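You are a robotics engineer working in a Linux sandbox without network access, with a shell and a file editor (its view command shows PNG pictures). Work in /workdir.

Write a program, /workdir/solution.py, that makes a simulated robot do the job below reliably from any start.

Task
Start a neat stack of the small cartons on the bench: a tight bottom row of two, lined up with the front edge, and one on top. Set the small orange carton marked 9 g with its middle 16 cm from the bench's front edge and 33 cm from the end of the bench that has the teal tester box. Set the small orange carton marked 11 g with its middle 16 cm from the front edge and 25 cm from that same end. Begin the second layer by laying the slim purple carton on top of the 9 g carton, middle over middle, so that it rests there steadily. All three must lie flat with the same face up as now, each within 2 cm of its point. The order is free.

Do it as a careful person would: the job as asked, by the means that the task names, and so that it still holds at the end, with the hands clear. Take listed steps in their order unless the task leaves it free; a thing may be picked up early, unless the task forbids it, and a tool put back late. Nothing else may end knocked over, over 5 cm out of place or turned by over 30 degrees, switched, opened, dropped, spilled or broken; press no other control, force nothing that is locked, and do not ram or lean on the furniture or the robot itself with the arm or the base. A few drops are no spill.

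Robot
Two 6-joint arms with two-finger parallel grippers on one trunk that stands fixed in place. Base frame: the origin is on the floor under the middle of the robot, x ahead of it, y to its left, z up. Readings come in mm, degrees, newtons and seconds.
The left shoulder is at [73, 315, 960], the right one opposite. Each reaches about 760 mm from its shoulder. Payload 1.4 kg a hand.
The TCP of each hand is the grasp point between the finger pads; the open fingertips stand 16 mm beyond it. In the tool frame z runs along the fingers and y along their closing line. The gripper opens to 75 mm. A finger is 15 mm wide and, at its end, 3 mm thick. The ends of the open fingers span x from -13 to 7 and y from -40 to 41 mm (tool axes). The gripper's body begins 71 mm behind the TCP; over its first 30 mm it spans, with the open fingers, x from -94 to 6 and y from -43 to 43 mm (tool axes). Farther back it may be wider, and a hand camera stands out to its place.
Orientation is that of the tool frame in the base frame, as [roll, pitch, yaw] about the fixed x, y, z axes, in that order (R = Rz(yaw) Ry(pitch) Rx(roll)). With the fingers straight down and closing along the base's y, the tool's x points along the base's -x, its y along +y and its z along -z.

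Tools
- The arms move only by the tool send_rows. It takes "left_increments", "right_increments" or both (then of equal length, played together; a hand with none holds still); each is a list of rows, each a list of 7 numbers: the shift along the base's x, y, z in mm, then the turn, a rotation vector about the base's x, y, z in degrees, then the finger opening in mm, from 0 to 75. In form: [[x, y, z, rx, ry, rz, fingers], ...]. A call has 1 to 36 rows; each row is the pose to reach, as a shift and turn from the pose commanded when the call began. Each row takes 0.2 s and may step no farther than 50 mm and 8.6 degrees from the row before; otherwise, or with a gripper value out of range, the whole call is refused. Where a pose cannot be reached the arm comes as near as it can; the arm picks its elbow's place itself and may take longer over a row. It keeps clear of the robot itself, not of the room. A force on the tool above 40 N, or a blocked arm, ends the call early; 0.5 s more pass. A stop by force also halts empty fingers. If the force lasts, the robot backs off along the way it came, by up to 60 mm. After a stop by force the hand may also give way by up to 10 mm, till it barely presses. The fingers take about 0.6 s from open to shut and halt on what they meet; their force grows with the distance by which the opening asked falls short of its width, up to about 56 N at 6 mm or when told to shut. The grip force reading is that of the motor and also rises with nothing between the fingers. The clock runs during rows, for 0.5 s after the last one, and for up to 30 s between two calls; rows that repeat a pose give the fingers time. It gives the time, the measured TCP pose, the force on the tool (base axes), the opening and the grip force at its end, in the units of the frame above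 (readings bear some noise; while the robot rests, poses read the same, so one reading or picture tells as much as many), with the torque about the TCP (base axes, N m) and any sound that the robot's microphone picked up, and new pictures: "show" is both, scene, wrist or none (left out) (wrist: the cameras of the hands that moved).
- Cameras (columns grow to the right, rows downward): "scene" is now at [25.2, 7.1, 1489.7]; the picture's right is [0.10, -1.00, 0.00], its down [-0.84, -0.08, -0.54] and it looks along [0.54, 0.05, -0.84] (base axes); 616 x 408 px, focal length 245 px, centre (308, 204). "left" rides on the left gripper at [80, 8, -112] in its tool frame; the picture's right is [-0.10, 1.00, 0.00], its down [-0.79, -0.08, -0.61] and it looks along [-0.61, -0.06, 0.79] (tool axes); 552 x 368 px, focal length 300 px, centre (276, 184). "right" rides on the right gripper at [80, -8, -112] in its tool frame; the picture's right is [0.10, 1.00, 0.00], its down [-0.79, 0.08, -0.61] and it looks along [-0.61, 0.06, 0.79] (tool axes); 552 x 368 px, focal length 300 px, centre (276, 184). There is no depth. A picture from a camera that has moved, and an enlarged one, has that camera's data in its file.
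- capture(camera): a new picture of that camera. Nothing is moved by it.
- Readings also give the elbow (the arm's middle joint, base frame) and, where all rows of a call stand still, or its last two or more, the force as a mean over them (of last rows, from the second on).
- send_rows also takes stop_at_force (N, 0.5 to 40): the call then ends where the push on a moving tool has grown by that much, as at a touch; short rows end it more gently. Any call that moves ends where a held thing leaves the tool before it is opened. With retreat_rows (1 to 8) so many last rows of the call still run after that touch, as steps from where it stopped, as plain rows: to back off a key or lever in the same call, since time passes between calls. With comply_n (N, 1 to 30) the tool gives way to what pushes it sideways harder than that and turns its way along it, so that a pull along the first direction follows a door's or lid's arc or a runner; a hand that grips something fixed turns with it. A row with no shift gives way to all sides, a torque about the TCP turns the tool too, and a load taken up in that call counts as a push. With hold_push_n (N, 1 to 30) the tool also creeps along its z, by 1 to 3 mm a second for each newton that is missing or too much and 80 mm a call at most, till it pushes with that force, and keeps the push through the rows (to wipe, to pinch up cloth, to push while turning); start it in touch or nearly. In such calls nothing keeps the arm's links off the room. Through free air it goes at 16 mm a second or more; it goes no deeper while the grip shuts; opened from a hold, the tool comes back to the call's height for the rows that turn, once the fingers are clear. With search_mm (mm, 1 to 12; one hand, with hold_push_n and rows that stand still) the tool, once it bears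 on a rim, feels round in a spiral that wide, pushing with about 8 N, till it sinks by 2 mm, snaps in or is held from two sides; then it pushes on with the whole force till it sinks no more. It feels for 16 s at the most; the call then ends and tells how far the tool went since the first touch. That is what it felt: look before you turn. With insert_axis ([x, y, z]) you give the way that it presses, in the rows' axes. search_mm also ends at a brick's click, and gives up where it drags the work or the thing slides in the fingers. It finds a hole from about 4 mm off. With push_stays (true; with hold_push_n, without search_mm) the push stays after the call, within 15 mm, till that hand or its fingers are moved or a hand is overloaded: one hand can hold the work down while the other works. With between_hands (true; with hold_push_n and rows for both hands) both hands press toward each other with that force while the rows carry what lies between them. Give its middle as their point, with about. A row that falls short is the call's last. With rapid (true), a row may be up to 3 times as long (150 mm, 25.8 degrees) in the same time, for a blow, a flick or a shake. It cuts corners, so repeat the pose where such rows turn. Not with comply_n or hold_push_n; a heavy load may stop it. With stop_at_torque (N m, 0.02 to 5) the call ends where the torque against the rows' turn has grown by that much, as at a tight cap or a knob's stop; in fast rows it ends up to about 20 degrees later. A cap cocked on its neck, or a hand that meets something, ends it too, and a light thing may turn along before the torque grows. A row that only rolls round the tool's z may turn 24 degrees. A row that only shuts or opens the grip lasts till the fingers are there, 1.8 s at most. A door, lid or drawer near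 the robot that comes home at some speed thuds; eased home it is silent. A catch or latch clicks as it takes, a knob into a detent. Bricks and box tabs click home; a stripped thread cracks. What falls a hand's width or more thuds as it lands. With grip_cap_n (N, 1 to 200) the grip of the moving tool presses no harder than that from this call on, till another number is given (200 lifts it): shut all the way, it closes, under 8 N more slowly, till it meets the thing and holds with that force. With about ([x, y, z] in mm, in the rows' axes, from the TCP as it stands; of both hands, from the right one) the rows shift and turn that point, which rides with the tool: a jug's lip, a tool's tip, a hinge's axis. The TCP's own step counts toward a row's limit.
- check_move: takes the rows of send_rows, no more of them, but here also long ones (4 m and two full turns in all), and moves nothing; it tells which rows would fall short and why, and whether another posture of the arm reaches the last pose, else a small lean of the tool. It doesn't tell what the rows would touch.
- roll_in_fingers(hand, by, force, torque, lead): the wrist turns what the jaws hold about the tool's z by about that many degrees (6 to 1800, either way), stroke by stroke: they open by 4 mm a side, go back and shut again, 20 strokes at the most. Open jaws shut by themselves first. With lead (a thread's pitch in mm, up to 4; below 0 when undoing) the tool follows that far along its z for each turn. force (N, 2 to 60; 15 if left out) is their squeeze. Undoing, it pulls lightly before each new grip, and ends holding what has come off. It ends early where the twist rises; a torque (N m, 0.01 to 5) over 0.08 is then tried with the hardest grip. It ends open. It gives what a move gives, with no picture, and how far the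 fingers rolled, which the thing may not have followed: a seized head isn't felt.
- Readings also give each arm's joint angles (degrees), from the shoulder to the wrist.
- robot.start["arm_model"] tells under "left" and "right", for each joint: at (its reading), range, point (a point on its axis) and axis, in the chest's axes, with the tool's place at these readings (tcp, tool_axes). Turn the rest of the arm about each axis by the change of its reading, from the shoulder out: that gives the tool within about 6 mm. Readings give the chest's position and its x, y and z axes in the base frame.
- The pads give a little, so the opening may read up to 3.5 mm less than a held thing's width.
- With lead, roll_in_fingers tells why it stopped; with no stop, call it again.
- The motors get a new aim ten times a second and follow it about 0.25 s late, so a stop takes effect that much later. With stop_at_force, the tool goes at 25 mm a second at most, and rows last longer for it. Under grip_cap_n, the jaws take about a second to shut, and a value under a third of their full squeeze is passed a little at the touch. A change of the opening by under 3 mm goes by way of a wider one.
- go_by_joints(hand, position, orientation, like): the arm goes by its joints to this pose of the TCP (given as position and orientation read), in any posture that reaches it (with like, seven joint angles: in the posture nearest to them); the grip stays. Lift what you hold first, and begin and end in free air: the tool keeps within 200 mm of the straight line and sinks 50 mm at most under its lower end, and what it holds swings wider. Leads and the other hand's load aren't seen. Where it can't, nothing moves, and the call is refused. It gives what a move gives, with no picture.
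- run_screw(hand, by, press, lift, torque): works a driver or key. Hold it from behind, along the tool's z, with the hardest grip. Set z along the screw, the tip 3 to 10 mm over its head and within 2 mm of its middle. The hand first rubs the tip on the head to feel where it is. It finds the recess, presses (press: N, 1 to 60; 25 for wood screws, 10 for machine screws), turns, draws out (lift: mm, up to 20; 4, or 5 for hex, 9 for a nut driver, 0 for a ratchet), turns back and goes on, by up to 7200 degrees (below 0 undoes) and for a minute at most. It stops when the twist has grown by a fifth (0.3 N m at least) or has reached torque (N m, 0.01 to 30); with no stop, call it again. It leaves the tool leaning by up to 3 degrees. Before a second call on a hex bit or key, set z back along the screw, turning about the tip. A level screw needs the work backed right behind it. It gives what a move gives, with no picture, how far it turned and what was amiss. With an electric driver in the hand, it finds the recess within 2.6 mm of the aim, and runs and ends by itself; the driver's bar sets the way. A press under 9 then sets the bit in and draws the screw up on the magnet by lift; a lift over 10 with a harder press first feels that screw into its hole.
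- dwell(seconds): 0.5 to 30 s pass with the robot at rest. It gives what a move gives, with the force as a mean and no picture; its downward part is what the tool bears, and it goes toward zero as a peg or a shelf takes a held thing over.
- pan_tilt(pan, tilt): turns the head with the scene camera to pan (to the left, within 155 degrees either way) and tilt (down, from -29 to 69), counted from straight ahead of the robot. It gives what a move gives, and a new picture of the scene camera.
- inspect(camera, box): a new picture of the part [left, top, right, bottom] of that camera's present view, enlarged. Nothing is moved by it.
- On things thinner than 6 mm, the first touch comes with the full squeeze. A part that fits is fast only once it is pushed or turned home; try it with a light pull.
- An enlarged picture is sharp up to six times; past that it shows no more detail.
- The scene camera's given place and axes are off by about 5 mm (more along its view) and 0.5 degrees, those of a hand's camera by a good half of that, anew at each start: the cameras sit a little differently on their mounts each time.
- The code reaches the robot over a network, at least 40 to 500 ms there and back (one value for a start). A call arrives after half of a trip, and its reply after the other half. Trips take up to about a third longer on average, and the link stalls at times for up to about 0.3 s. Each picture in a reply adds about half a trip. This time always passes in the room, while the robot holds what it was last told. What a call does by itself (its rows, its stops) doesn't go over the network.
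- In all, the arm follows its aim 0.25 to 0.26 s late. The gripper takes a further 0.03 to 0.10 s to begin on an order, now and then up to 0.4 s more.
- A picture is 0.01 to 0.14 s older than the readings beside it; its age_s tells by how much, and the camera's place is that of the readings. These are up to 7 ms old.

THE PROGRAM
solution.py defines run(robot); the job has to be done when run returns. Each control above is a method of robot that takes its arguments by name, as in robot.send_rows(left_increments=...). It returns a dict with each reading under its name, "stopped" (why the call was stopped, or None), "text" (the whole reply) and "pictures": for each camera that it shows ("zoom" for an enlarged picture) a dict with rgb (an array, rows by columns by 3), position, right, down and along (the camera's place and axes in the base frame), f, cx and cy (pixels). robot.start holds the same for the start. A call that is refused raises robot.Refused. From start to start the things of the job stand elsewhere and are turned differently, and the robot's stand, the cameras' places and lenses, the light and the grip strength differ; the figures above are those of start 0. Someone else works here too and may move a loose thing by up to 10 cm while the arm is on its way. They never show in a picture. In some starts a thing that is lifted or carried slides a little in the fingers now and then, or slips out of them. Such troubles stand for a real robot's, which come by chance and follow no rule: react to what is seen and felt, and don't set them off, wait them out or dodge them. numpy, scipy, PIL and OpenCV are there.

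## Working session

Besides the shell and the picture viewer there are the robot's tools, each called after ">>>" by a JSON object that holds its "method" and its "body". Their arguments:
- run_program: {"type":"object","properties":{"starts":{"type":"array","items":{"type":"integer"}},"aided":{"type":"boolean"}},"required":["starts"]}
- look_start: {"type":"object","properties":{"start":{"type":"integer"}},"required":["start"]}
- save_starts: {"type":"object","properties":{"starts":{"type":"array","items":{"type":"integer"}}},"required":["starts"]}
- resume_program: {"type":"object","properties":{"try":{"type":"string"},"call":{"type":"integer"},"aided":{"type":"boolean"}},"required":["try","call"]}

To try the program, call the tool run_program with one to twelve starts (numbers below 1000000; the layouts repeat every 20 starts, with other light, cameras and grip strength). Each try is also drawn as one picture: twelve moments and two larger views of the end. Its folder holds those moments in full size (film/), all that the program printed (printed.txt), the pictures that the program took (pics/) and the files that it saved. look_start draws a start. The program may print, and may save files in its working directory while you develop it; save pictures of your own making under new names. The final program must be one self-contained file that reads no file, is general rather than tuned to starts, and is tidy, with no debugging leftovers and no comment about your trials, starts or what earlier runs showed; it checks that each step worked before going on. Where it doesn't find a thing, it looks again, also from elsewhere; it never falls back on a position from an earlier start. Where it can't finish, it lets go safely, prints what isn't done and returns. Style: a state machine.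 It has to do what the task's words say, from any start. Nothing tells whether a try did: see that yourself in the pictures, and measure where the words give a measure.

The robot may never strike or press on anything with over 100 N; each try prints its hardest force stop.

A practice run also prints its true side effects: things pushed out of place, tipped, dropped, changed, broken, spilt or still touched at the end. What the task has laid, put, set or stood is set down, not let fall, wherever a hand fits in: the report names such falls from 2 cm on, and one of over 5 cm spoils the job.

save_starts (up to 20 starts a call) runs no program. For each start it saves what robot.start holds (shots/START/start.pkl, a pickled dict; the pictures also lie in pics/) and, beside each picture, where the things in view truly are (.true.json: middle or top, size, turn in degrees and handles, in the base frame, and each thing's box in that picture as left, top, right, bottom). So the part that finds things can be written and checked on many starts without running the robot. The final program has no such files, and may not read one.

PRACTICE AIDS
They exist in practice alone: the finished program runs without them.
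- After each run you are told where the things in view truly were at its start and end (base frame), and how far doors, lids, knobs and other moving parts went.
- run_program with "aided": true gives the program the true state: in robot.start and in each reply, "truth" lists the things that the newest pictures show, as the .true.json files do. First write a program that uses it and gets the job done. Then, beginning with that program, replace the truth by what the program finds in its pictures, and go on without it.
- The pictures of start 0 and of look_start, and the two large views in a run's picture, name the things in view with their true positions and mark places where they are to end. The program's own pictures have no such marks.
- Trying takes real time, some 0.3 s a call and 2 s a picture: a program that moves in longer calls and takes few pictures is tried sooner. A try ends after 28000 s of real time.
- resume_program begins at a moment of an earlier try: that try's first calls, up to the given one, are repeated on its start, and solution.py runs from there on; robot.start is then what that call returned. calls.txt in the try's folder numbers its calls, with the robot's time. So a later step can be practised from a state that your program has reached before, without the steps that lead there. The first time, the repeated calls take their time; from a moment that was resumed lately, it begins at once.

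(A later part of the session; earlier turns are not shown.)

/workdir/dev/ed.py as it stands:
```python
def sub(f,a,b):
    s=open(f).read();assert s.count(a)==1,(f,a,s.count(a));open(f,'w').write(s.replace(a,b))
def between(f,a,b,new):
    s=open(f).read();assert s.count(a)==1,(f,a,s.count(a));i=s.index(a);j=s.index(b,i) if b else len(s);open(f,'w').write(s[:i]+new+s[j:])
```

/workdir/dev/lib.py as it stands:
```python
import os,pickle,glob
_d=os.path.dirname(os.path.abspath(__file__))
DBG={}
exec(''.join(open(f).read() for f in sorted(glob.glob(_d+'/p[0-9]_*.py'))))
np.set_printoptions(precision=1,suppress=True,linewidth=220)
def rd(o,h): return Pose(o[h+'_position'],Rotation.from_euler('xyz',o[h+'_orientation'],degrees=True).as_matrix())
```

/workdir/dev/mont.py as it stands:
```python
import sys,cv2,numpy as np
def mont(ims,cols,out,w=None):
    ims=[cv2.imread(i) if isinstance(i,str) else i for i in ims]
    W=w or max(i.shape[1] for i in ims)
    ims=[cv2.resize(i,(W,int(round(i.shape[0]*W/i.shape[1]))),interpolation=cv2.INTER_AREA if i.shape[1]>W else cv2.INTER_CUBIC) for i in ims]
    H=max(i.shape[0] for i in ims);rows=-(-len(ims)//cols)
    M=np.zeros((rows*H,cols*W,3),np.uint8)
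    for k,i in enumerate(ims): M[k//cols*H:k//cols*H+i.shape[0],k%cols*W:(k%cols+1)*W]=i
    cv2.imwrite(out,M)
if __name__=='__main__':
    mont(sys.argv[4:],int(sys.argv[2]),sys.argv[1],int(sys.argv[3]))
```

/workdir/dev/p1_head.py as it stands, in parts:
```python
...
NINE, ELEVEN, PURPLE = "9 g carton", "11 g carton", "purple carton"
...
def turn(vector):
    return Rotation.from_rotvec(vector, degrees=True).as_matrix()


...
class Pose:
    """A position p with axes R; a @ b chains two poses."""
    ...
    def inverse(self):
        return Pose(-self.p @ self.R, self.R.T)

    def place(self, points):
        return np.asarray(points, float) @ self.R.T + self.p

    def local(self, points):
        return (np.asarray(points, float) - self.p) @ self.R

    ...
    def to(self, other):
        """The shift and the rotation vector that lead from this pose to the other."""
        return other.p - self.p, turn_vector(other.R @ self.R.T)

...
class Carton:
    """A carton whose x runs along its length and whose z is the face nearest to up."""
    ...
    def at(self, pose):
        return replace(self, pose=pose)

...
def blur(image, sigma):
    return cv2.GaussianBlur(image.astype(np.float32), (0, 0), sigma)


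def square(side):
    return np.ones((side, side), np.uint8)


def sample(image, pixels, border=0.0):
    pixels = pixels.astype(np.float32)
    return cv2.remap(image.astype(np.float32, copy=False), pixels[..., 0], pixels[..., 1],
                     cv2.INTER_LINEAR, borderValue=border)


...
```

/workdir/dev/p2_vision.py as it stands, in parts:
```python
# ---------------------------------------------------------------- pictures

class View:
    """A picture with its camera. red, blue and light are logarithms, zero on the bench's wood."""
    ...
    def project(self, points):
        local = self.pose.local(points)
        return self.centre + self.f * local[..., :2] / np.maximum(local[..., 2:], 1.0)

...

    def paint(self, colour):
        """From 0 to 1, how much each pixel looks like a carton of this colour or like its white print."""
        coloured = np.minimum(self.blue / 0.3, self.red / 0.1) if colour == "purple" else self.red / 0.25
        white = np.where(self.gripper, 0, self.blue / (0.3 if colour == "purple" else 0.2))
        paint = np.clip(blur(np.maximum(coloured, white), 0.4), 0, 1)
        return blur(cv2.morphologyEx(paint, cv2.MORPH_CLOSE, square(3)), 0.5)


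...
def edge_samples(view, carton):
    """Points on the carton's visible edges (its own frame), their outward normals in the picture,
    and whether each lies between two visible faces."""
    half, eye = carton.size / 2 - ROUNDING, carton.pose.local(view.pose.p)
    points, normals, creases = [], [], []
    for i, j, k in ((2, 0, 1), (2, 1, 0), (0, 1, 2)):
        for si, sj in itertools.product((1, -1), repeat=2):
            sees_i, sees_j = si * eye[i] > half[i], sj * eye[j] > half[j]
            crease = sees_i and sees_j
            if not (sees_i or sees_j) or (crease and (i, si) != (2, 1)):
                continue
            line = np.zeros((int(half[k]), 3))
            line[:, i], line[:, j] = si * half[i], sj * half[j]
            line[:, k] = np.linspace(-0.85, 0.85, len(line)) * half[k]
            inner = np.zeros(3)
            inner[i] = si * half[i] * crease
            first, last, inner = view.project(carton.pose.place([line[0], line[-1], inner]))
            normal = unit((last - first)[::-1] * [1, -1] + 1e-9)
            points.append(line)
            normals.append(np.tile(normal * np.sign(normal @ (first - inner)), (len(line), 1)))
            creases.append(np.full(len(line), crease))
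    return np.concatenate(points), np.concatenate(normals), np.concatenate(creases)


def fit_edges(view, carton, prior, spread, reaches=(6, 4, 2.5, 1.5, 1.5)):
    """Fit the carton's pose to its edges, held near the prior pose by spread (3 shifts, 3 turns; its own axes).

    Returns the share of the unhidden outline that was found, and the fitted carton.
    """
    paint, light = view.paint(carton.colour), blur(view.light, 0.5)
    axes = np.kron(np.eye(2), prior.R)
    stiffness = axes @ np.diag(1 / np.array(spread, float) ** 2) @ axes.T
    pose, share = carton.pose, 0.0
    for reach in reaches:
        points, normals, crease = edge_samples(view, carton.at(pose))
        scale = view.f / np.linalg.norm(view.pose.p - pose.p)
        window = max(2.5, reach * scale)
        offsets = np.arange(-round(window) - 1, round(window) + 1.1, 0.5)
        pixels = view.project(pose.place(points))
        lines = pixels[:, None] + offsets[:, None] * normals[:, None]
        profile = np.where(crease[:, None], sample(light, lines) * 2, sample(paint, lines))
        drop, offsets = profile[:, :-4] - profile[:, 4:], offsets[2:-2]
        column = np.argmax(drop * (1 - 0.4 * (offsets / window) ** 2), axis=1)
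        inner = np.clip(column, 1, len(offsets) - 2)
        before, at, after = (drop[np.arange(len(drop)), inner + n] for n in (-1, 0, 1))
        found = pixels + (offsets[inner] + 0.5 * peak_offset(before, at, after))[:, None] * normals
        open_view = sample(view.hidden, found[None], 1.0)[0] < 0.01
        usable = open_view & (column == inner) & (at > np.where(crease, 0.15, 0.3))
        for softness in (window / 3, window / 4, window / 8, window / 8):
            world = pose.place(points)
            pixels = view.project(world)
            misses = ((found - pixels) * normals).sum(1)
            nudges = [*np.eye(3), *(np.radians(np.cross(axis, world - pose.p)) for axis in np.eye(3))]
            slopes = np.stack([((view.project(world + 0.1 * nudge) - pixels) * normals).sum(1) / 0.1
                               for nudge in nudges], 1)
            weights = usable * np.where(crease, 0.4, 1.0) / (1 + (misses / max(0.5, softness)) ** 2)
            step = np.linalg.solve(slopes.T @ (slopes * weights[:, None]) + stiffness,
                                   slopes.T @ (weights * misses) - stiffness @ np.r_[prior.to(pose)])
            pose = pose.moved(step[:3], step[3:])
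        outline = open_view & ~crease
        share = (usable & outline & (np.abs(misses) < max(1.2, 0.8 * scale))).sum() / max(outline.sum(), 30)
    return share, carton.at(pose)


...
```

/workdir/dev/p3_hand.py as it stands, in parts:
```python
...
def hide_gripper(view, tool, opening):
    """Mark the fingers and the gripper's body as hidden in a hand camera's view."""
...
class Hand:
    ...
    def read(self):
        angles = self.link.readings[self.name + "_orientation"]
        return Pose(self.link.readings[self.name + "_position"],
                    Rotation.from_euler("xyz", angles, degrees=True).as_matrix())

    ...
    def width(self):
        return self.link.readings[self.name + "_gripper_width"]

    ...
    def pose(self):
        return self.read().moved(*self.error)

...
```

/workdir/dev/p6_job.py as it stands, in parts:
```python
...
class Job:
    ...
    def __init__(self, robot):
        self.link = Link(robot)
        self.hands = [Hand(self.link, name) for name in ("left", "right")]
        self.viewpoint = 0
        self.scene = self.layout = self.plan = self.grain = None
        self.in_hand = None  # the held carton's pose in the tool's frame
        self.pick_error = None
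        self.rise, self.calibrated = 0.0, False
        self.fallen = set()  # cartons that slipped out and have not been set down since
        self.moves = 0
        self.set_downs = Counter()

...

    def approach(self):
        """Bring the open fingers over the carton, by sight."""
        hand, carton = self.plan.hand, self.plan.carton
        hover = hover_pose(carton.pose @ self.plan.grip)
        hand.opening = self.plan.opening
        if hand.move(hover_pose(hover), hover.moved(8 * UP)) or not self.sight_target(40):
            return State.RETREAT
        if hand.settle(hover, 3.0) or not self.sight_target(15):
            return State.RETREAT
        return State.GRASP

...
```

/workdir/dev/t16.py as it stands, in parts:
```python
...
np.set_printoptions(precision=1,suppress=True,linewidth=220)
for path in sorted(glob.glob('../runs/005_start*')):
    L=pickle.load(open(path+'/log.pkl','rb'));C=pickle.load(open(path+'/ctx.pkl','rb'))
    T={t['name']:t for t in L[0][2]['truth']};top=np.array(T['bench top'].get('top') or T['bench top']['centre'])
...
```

```bash
cd /workdir/dev; cat > hv.py <<'E'
from lib import *
from mont import mont
import inspect as _i
# hand views with their context
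def cases(pat):
    for path in sorted(glob.glob('../runs/'+pat)):
        L=pickle.load(open(path+'/log.pkl','rb'));C=pickle.load(open(path+'/ctx.pkl','rb'));last={}
        for c in C:
            if c['state'] in('approach','grasp','carry','set_down'): last[c['n']]=c
        for n,c in last.items():
            ctl,kw,o=L[n];h=kw['camera'];pic=o['pictures'][h]
            rdg=next(x[2] for x in L[n::-1] if h+'_position' in x[2])
            tr=[t for t in o.get('truth') or [] if t['name'][:2]=={NINE:'9 ',ELEVEN:'11',PURPLE:'12'}[c['name']]]
            yield dict(c,run=path.split('/')[-1],pic=pic,read=rd(rdg,h),w=rdg[h+'_gripper_width'],truth=tr[0] if tr else None)
def view(c):
    v=View(c['pic']);mount=c['read'].inverse()@v.pose;v.pose=Pose(*c['cam']);tool=v.pose@mount.inverse();hide_gripper(v,tool,c['w']);return v,tool
src=_i.getsource if 0 else None
code=open('p2_vision.py').read();a=code.index('def fit_edges');b=code.index('\n\n\n',a)
exec(code[a:b].replace('def fit_edges','def fit_dbg').replace('    return share,','    DBG.update(locals())\n    return share,'))
def draw(c,v,k,Z=3):
    im=cv2.resize(np.ascontiguousarray(c['pic']['rgb'][...,::-1]),None,fx=Z,fy=Z,interpolation=cv2.INTER_CUBIC);D=DBG
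    ok=D.get('hits');ok=ok if ok is not None else D['usable']&(np.abs(D['misses'])<max(1.2,.8*D['scale']))
    for p,f,o,u,g in zip(D['pixels'],D['found'],D['open_view'],D['usable'],ok):
        cv2.circle(im,tuple(int(x) for x in (p+.5)*Z),2,(255,0,0) if not o else (0,255,0) if g else (0,255,255) if u else (0,0,255),-1)
    m=((v.project(k.pose.p)+.5)*Z).astype(int);x=int(np.clip(m[0]-270,0,552*Z-540));y=int(np.clip(m[1]-280,0,368*Z-540))
    im=im[y:y+540,x:x+540].copy();cv2.putText(im,f"{c['run']}:{c['n']} {c['state']} q{D['share']:.2f}",(5,20),0,.6,(255,255,255),2);return im
E
cat > t17.py <<'E'
from hv import *
import sys
R=[]
for c in cases('00[56]_start*'):
    if c['run']=='006_start9' and c['n']>45: continue
    v,tool=view(c);k=Carton(c['colour'],Pose(*c['start']));q,f=fit_edges(v,k,k.pose,c['spread']);R.append((q,c))
for col in('orange','purple'):
    for st in('approach','grasp','carry','set_down'):
        q=np.array([q for q,c in R if c['colour']==col and c['state']==st]);print(col,st,len(q),np.round(np.sort(q)[:8],2).tolist(),'med %.2f'%np.median(q))
R.sort(key=lambda r:r[0]);ims=[];seen=set()
for q,c in R:
    if q<0.2 or (c['run'],c['colour'],c['w']<52) in seen: continue
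    seen.add((c['run'],c['colour'],c['w']<52))
    v,tool=view(c);k=Carton(c['colour'],Pose(*c['start']));q,f=fit_dbg(v,k,k.pose,c['spread']);ims.append(draw(c,v,f))
    if len(ims)==8:break
mont(ims,4,'/tmp/m.png',480)
E
python3 t17.py
```

```text
orange approach 76 [0.01, 0.1, 0.82, 0.82, 0.82, 0.84, 0.85, 0.85] med 0.92
orange grasp 56 [0.0, 0.48, 0.53, 0.56, 0.59, 0.63, 0.63, 0.64] med 0.83
orange carry 32 [0.44, 0.51, 0.51, 0.55, 0.6, 0.62, 0.63, 0.66] med 0.78
orange set_down 91 [0.56, 0.56, 0.57, 0.57, 0.58, 0.58, 0.58, 0.6] med 0.73
purple approach 36 [0.82, 0.84, 0.88, 0.89, 0.9, 0.9, 0.94, 0.94] med 0.98
purple grasp 39 [0.56, 0.58, 0.59, 0.59, 0.59, 0.66, 0.66, 0.7] med 0.92
purple carry 18 [0.21, 0.36, 0.72, 0.77, 0.81, 0.83, 0.84, 0.85] med 0.88
purple set_down 63 [0.35, 0.43, 0.45, 0.46, 0.51, 0.51, 0.51, 0.51] med 0.90
```

View /tmp/m.png

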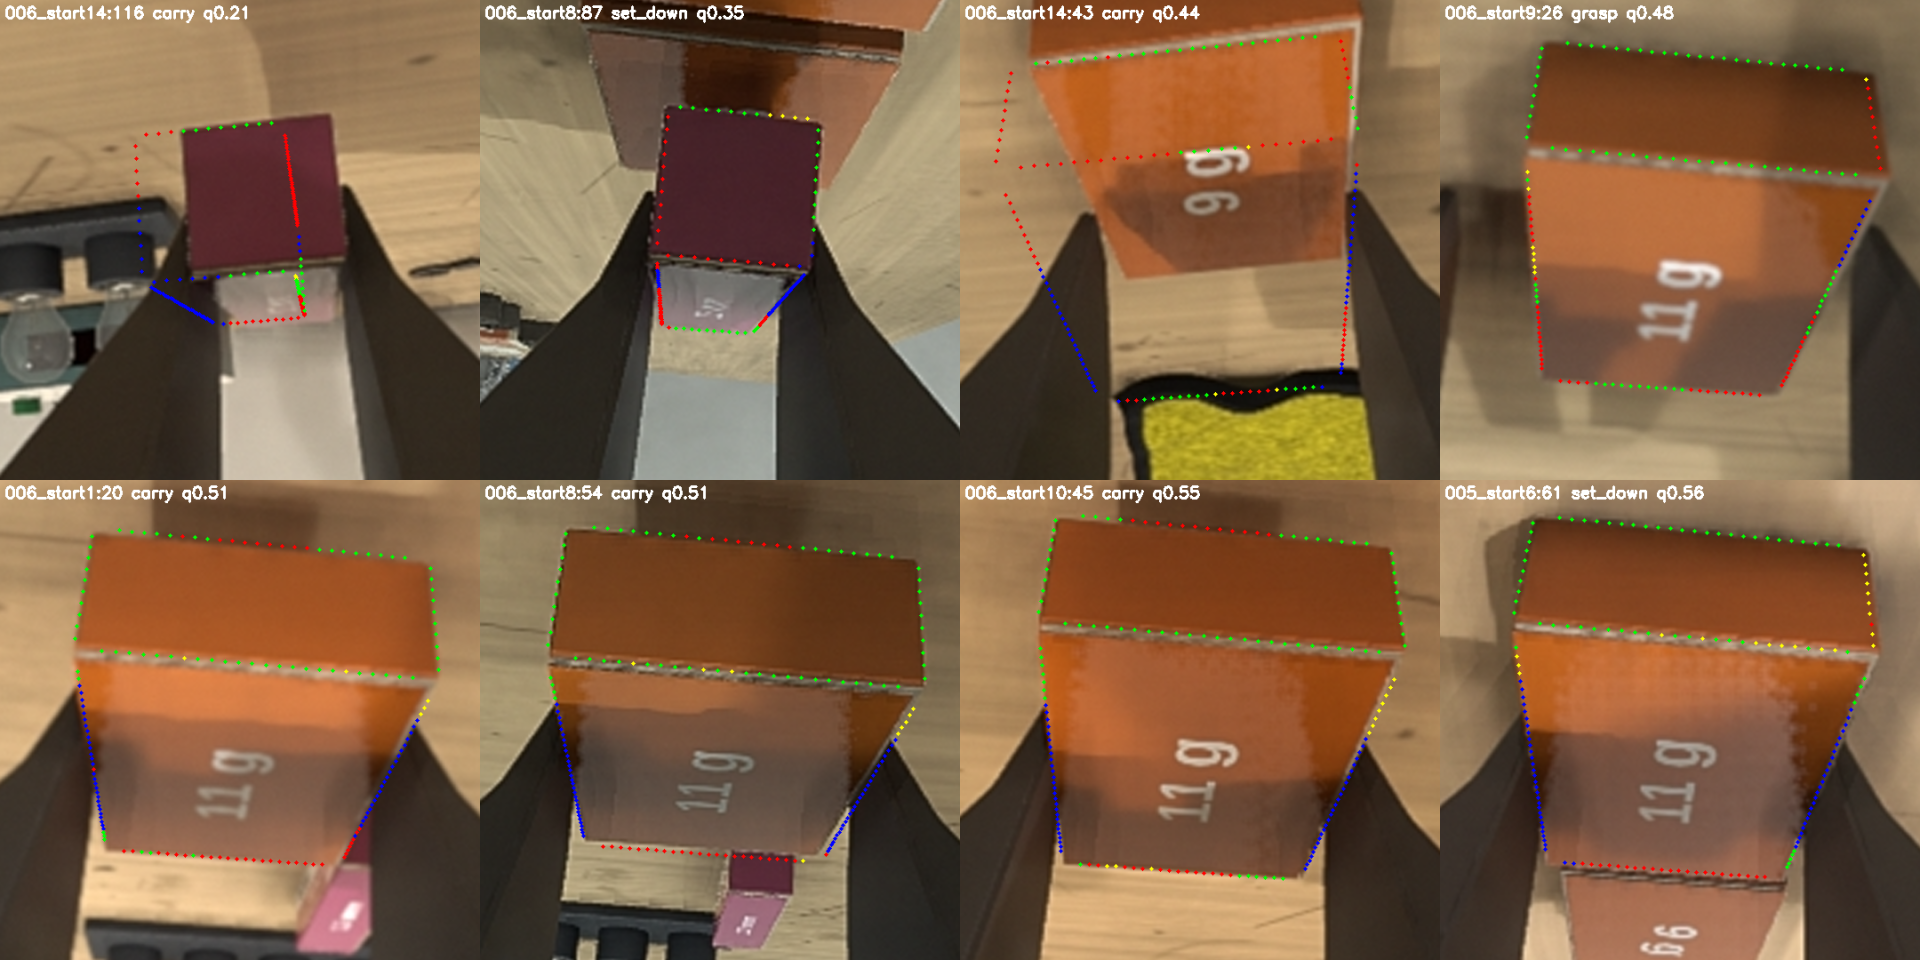

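```bash
cd /workdir/dev; cat > t18.py <<'E'
from hv import *
import sys
prev=None
for c in cases(sys.argv[1]):
    t=c['truth']
    if c['state'] in('carry','set_down','grasp') and t:
        rel=c['read'].local(np.array(t['centre']))
        d=Pose(*c['start']).to(Pose(*c['fit']));R=c['start'][1]
        if c['state']!='grasp' and prev is not None:
            ch=rel-prev
            if np.linalg.norm(ch)>5 or np.linalg.norm(d[0])>4.5 or c['q']<0.5:
                print(c['run'][4:],c['n'],c['state'],c['colour'],'true change in tool',ch,'fit d',d[0]@c['read'].R,'pitch %.1f'%(d[1]@c['read'].R[:,1]),'q%.2f'%c['q'],'tilt',t.get('tilt'),'/ %.0f'%Pose(*c['fit']).tilt,'y %.1f'%((Pose(*c['fit']).p-view(c)[1].p)@view(c)[1].R[:,1]))
        prev=rel
E
python3 t18.py '00[56]_start*'
```

```text
start0 23 set_down orange true change in tool [ 4.8  3.4 -2.9] fit d [-0.3  0.5  0. ] pitch -0.0 q0.95 tilt 4 / 5 y -0.4
start1 22 set_down orange true change in tool [ 3.4  0.9 -4.7] fit d [-0.7 -1.  -0.1] pitch -0.6 q0.72 tilt 5 / 7 y -1.5
start2 53 set_down orange true change in tool [ 7.8  3.9 -6.2] fit d [-0.4 -0.3  1.4] pitch 0.5 q1.00 tilt 6 / 8 y 0.0
start2 87 set_down purple true change in tool [ 11.    6.6 -10.4] fit d [ 0.2 -0.4  1.4] pitch 0.5 q0.98 tilt 4 / 8 y 0.8
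start4 25 set_down orange true change in tool [10.1 -3.9 -1.3] fit d [-0.4 -1.3  3.5] pitch -0.2 q0.94 tilt 4 / 6 y -1.3
start4 101 carry purple true change in tool [-0.9 -1.6  0.5] fit d [-6.5  0.3  2.9] pitch 3.9 q0.98 tilt 0 / 4 y 0.2
start4 103 set_down purple true change in tool [ 4.9  2.4 -0.2] fit d [ 1.1 -0.5  4.4] pitch -4.0 q1.00 tilt 8 / 11 y -0.7
start6 50 carry orange true change in tool [ 0.1 -7.5 -0.4] fit d [ 1.4 -3.4 -1.8] pitch 0.9 q0.75 tilt 0 / 1 y -3.3
start6 83 carry purple true change in tool [-0.6 -6.5 -1.3] fit d [-0.2 -3.1 -0.2] pitch -0.5 q0.81 tilt 1 / 0 y -3.1
start7 20 set_down orange true change in tool [ 9.   0.9 -1.7] fit d [-0.3  1.7  0.9] pitch -3.7 q0.69 tilt 5 / 8 y 2.0
start7 52 set_down orange true change in tool [-6.  -0.7  1.3] fit d [-0.2 -0.1 -0.4] pitch 0.0 q0.78 tilt 3 / 4 y 0.9
start1 22 set_down orange true change in tool [ 7.  -0.6  2.1] fit d [ 3.5 -0.5  5.6] pitch 3.1 q0.92 tilt 3 / 3 y -1.2
start1 60 set_down orange true change in tool [0.5 3.1 5.1] fit d [ 0.1 -1.7  2.8] pitch -1.7 q0.73 tilt 3 / 2 y -2.1
start1 98 set_down purple true change in tool [ 2.6  1.4 -6.9] fit d [-0.3 -0.3  0. ] pitch -1.0 q0.63 tilt 8 / 1 y -0.7
start11 22 set_down orange true change in tool [-3.  -5.6  3. ] fit d [ 0.7  0.7 -0.1] pitch 0.3 q0.92 tilt 2 / 1 y 0.5
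start11 47 carry orange true change in tool [-2.7  3.6 -1.5] fit d [ 0.7  4.9 -2.3] pitch 0.8 q0.83 tilt 1 / 1 y 4.9
start11 49 set_down orange true change in tool [ 7.5 -2.6 -1.7] fit d [ 1.3 -0.1 -0.7] pitch -0.3 q0.71 tilt 2 / 0 y 4.8
start11 75 set_down purple true change in tool [-3.2 -4.9  4.2] fit d [ 0.7  0.4 -1. ] pitch -0.3 q1.00 tilt 5 / 0 y 0.3
start12 38 set_down orange true change in tool [-2.1  3.6  3.3] fit d [ 0.7  1.5 -1.5] pitch -0.3 q0.92 tilt 2 / 0 y -0.9
start12 63 set_down orange true change in tool [-4.  -3.9  6.7] fit d [0.7 0.7 6. ] pitch -2.8 q0.75 tilt 5 / 3 y -1.5
start12 92 set_down purple true change in tool [-4.2 -5.   3.5] fit d [-1.2 -0.1  2.7] pitch -1.0 q1.00 tilt 4 / 1 y -0.8
start13 22 set_down orange true change in tool [ 6.5 -2.2 -0.9] fit d [ 1.2  0.8 -0.6] pitch -0.1 q0.90 tilt 2 / 1 y 1.0
start13 75 carry purple true change in tool [ 0.9 -6.6 -0.6] fit d [ 0.  -2.2  0.5] pitch -0.1 q0.77 tilt 0 / 0 y -2.2
start14 16 carry orange true change in tool [ 4.6 -4.1 -0.1] fit d [ 0.8 -2.6 -1.3] pitch 0.1 q0.63 tilt 1 / 0 y -2.5
start14 18 set_down orange true change in tool [-8.2 -9.7  5.2] fit d [ 0.8  0.  -0.4] pitch 0.2 q0.92 tilt 3 / 1 y -2.3
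start14 43 carry orange true change in tool [11.2  2.7 20.1] fit d [-0.3 -1.  -3.1] pitch -7.4 q0.44 tilt 0 / 7 y -1.0
start14 86 set_down orange true change in tool [ 9.1 -5.5 -4.1] fit d [ 0.6 -1.6 -1. ] pitch -0.6 q0.68 tilt 1 / 1 y 1.4
start14 116 carry purple true change in tool [ 1.2  2.7 -1.7] fit d [ 3.2 -4.9 -3.5] pitch 0.8 q0.21 tilt 1 / 2 y -4.8
start14 118 set_down purple true change in tool [ -0.6  -9.2 -10.4] fit d [0.6 0.3 1.4] pitch -0.8 q0.53 tilt 3 / 0 y 0.3
start8 29 set_down orange true change in tool [ 6.2 -7.6 -4.6] fit d [-1.5 -1.5  1. ] pitch -0.2 q0.66 tilt 3 / 0 y -3.2
start8 54 carry orange true change in tool [ 2.1 -4.5  0.8] fit d [-0.9 -0.7 -0.4] pitch -1.9 q0.51 tilt 1 / 2 y -0.7
start8 85 carry purple true change in tool [-2.5  3.5 -1.3] fit d [ 1.  -0.6 -2.8] pitch 1.7 q0.36 tilt 1 / 2 y -0.5
start8 87 set_down purple true change in tool [ 0.3 -2.   2.7] fit d [-0.5 -0.8 -0.8] pitch -0.6 q0.35 tilt 1 / 0 y -0.8
start8 89 set_down purple true change in tool [-1.3  1.5  1.7] fit d [-0.  -0.9 -1.9] pitch 0.1 q0.43 tilt 2 / 0 y -1.0
start8 94 set_down purple true change in tool [ 0.4 -0.5 -1.6] fit d [ 0.6 -1.2 -3. ] pitch 0.2 q0.45 tilt 1 / 0 y -1.2
start8 101 set_down purple true change in tool [-2.2  1.5  0.2] fit d [ 1.3 -0.7 -2.8] pitch 0.6 q0.46 tilt 1 / 0 y -1.6
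```

```bash
cd /workdir/dev; cp p2_vision.py /tmp/p2_old.py; cat > t19.py <<'E'
from hv import *
import sys
if not os.path.exists('/tmp/cases.pkl'):
    pickle.dump([dict(c,read=(c['read'].p,c['read'].R)) for c in cases('00[56]_start*') if not(c['run']=='006_start9' and c['n']>45) and c['q']>0.15 and (c['run'],c['n'])!=('006_start14',43)],open('/tmp/cases.pkl','wb'))
CS=[dict(c,read=Pose(*c['read'])) for c in pickle.load(open('/tmp/cases.pkl','rb'))]
rng=np.random.default_rng(0);R=[];prev=None
for c in CS:
    v,tool=view(c);held=c['state'] in('carry','set_down')
    k=Carton(c['colour'],Pose(*c['start']));q,f=fit_edges(v,k,k.pose,c['spread'])
    d=rng.normal(size=3);d*=6/np.linalg.norm(d);d[1]*=.5;s=f.pose@Pose(d,turn([0,rng.normal()*3,0]));q2,f2=fit_edges(v,f.at(s),s,c['spread'])
    d=rng.normal(size=3);d*=22/np.linalg.norm(d);s=f.pose@Pose(d,np.eye(3));q3,f3=fit_edges(v,f.at(s),s,c['spread'])
    wrong=np.linalg.norm(f3.pose.p-f.pose.p)>6
    rel=tool.inverse()@f.pose;ch=np.r_[prev.to(rel)] if c['state']=='set_down' else np.zeros(6);prev=rel
    t=c['truth'];tilt=abs(f.pose.tilt-t['tilt']) if t and c['state']=='set_down' and t['centre'][2]<836 else np.nan
    R.append((c,q,np.linalg.norm(f2.pose.p-f.pose.p),q3 if wrong else 0,np.linalg.norm(ch[:3]),np.linalg.norm(ch[3:]),tilt))
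for col in('orange','purple'):
    for st in('approach','grasp','carry','set_down'):
        A=np.array([r[1:] for r in R if r[0]['colour']==col and r[0]['state']==st])
        print(col,st[:5],len(A),'q',np.round(np.percentile(A[:,0],(0,5,50)),2).tolist(),'conv>2mm',(A[:,1]>2).sum(),'>4',(A[:,1]>4).sum(),'wrong q',np.round(np.percentile(A[:,2],(90,100)),2).tolist(),*(('step mm',np.percentile(A[:,3],(50,90,100)),'deg',np.percentile(A[:,4],(50,90,100)),'tilt %.2f'%np.nanmean(A[:,5])) if st=='set_down' else ()))
if len(sys.argv)>1:
    R.sort(key=(lambda r:r[1]) if sys.argv[1]=='q' else (lambda r:-r[int(sys.argv[1])]));ims=[];seen=set()
    for c,*_ in R:
        if (c['run'],c['colour']) in seen: continue
        seen.add((c['run'],c['colour']))
        v,tool=view(c);k=Carton(c['colour'],Pose(*c['start']));q,f=fit_dbg(v,k,k.pose,c['spread']);ims.append(draw(c,v,f))
        if len(ims)==8:break
    mont(ims,4,'/tmp/m.png',400)
E
time python3 t19.py
python3 - <<'E'
from ed import *
between('p2_vision.py','    def paint(self','\n\n# -----','''    def paint(self, colour):
        """How much each pixel looks like a carton of this colour, or like its white print: 0 on wood, about 1 on it."""
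        coloured = np.minimum(self.blue + 0.3 * self.red, 3 * self.red) if colour == "purple" else self.red
        white = np.where(self.gripper, 0, np.minimum(self.blue, 0.25))
        return np.log1p(np.maximum(blur(np.maximum(coloured, white), 0.4), 0) / 0.15)
''')
sub('p2_vision.py','''            line = np.zeros((int(half[k]), 3))
            line[:, i], line[:, j] = si * half[i], sj * half[j]
            line[:, k] = np.linspace(-0.85, 0.85, len(line)) * half[k]
            inner = np.zeros(3)
            inner[i] = si * half[i] * crease
            first, last, inner = view.project(carton.pose.place([line[0], line[-1], inner]))
''','''            ends, inner = np.zeros((2, 3)), np.zeros(3)
            ends[:, i], ends[:, j], ends[:, k] = si * half[i], sj * half[j], (-0.88 * half[k], 0.88 * half[k])
            inner[i] = si * half[i] * crease
            first, last, inner = view.project(carton.pose.place([*ends, inner]))
            line = np.linspace(*ends, int(np.clip(np.linalg.norm(last - first) / 3, 2, 60)))
''')
between('p2_vision.py','    paint, light = view.paint','        column = np.argmax','''    scale = view.f / np.linalg.norm(view.pose.p - carton.pose.p)
    paint = blur(cv2.morphologyEx(view.paint(carton.colour), cv2.MORPH_CLOSE, square(2 * int(scale) + 1)), 0.5)
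    light = blur(view.light, 0.5)
    axes = np.kron(np.eye(2), prior.R)
    stiffness = axes @ np.diag(1 / np.array(spread, float) ** 2) @ axes.T
    pose, share = carton.pose, 0.0
    for reach in reaches:
        points, normals, crease = edge_samples(view, carton.at(pose))
        window = max(2.5, reach * scale)
        offsets = np.arange(-round(window) - 1, round(window) + 1.1, 0.5)
        pixels = view.project(pose.place(points))
        lines = pixels[:, None] + offsets[:, None] * normals[:, None]
        paler, darker = (profile[:, :-4] - profile[:, 4:] for profile in (sample(paint, lines), sample(light, lines)))
        drop, offsets = np.where(crease[:, None], 2 * darker, paler + 0.5 * np.tanh(2 * np.abs(darker))), offsets[2:-2]
''')
sub('p2_vision.py','''        outline = open_view & ~crease
        share = (usable & outline & (np.abs(misses) < max(1.2, 0.8 * scale))).sum() / max(outline.sum(), 30)
''','''        hits = usable & (np.abs(misses) < max(1.2, scale))
        share = hits[~crease].sum() / max(open_view[~crease].sum(), 20)
''')
E
python3 t19.py q
```

```text
orange appro 74 q [0.82, 0.84, 0.92] conv>2mm 0 >4 0 wrong q [0.5, 0.72]
orange grasp 55 q [0.48, 0.58, 0.83] conv>2mm 0 >4 0 wrong q [0.37, 0.49]
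orange carry 31 q [0.51, 0.53, 0.78] conv>2mm 2 >4 2 wrong q [0.29, 0.66]
orange set_d 91 q [0.56, 0.58, 0.73] conv>2mm 5 >4 1 wrong q [0.5, 0.74] step mm [0.9 2.3 6.6] deg [0.3 1.7 4.1] tilt 0.68
purple appro 36 q [0.82, 0.87, 0.98] conv>2mm 1 >4 0 wrong q [0.76, 0.88]
purple grasp 39 q [0.56, 0.59, 0.92] conv>2mm 2 >4 2 wrong q [0.36, 0.7]
purple carry 18 q [0.21, 0.34, 0.88] conv>2mm 1 >4 1 wrong q [0.3, 0.7]
purple set_d 63 q [0.35, 0.46, 0.9] conv>2mm 13 >4 6 wrong q [0.2, 0.72] step mm [0.9 2.7 7.6] deg [0.3 1.  4. ] tilt 0.64
orange appro 74 q [0.91, 0.92, 0.94] conv>2mm 0 >4 0 wrong q [0.54, 0.71]
orange grasp 55 q [0.87, 0.88, 0.92] conv>2mm 0 >4 0 wrong q [0.48, 0.71]
orange carry 31 q [0.87, 0.89, 0.96] conv>2mm 4 >4 4 wrong q [0.44, 0.64]
orange set_d 91 q [0.67, 0.72, 0.94] conv>2mm 5 >4 2 wrong q [0.51, 0.67] step mm [1.  2.2 6.6] deg [0.4 2.2 3.6] tilt 0.83
purple appro 36 q [0.76, 0.9, 0.95] conv>2mm 3 >4 1 wrong q [0.75, 0.95]
purple grasp 39 q [0.62, 0.77, 0.98] conv>2mm 9 >4 5 wrong q [0.55, 0.64]
purple carry 18 q [0.83, 0.84, 0.97] conv>2mm 1 >4 1 wrong q [0.42, 0.52]
purple set_d 63 q [0.77, 0.81, 0.94] conv>2mm 13 >4 9 wrong q [0.37, 0.6] step mm [0.8 1.6 3.7] deg [0.2 0.7 3.3] tilt 0.55
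real	0m35.454s
user	0m30.622s
sys	0m4.752s
```

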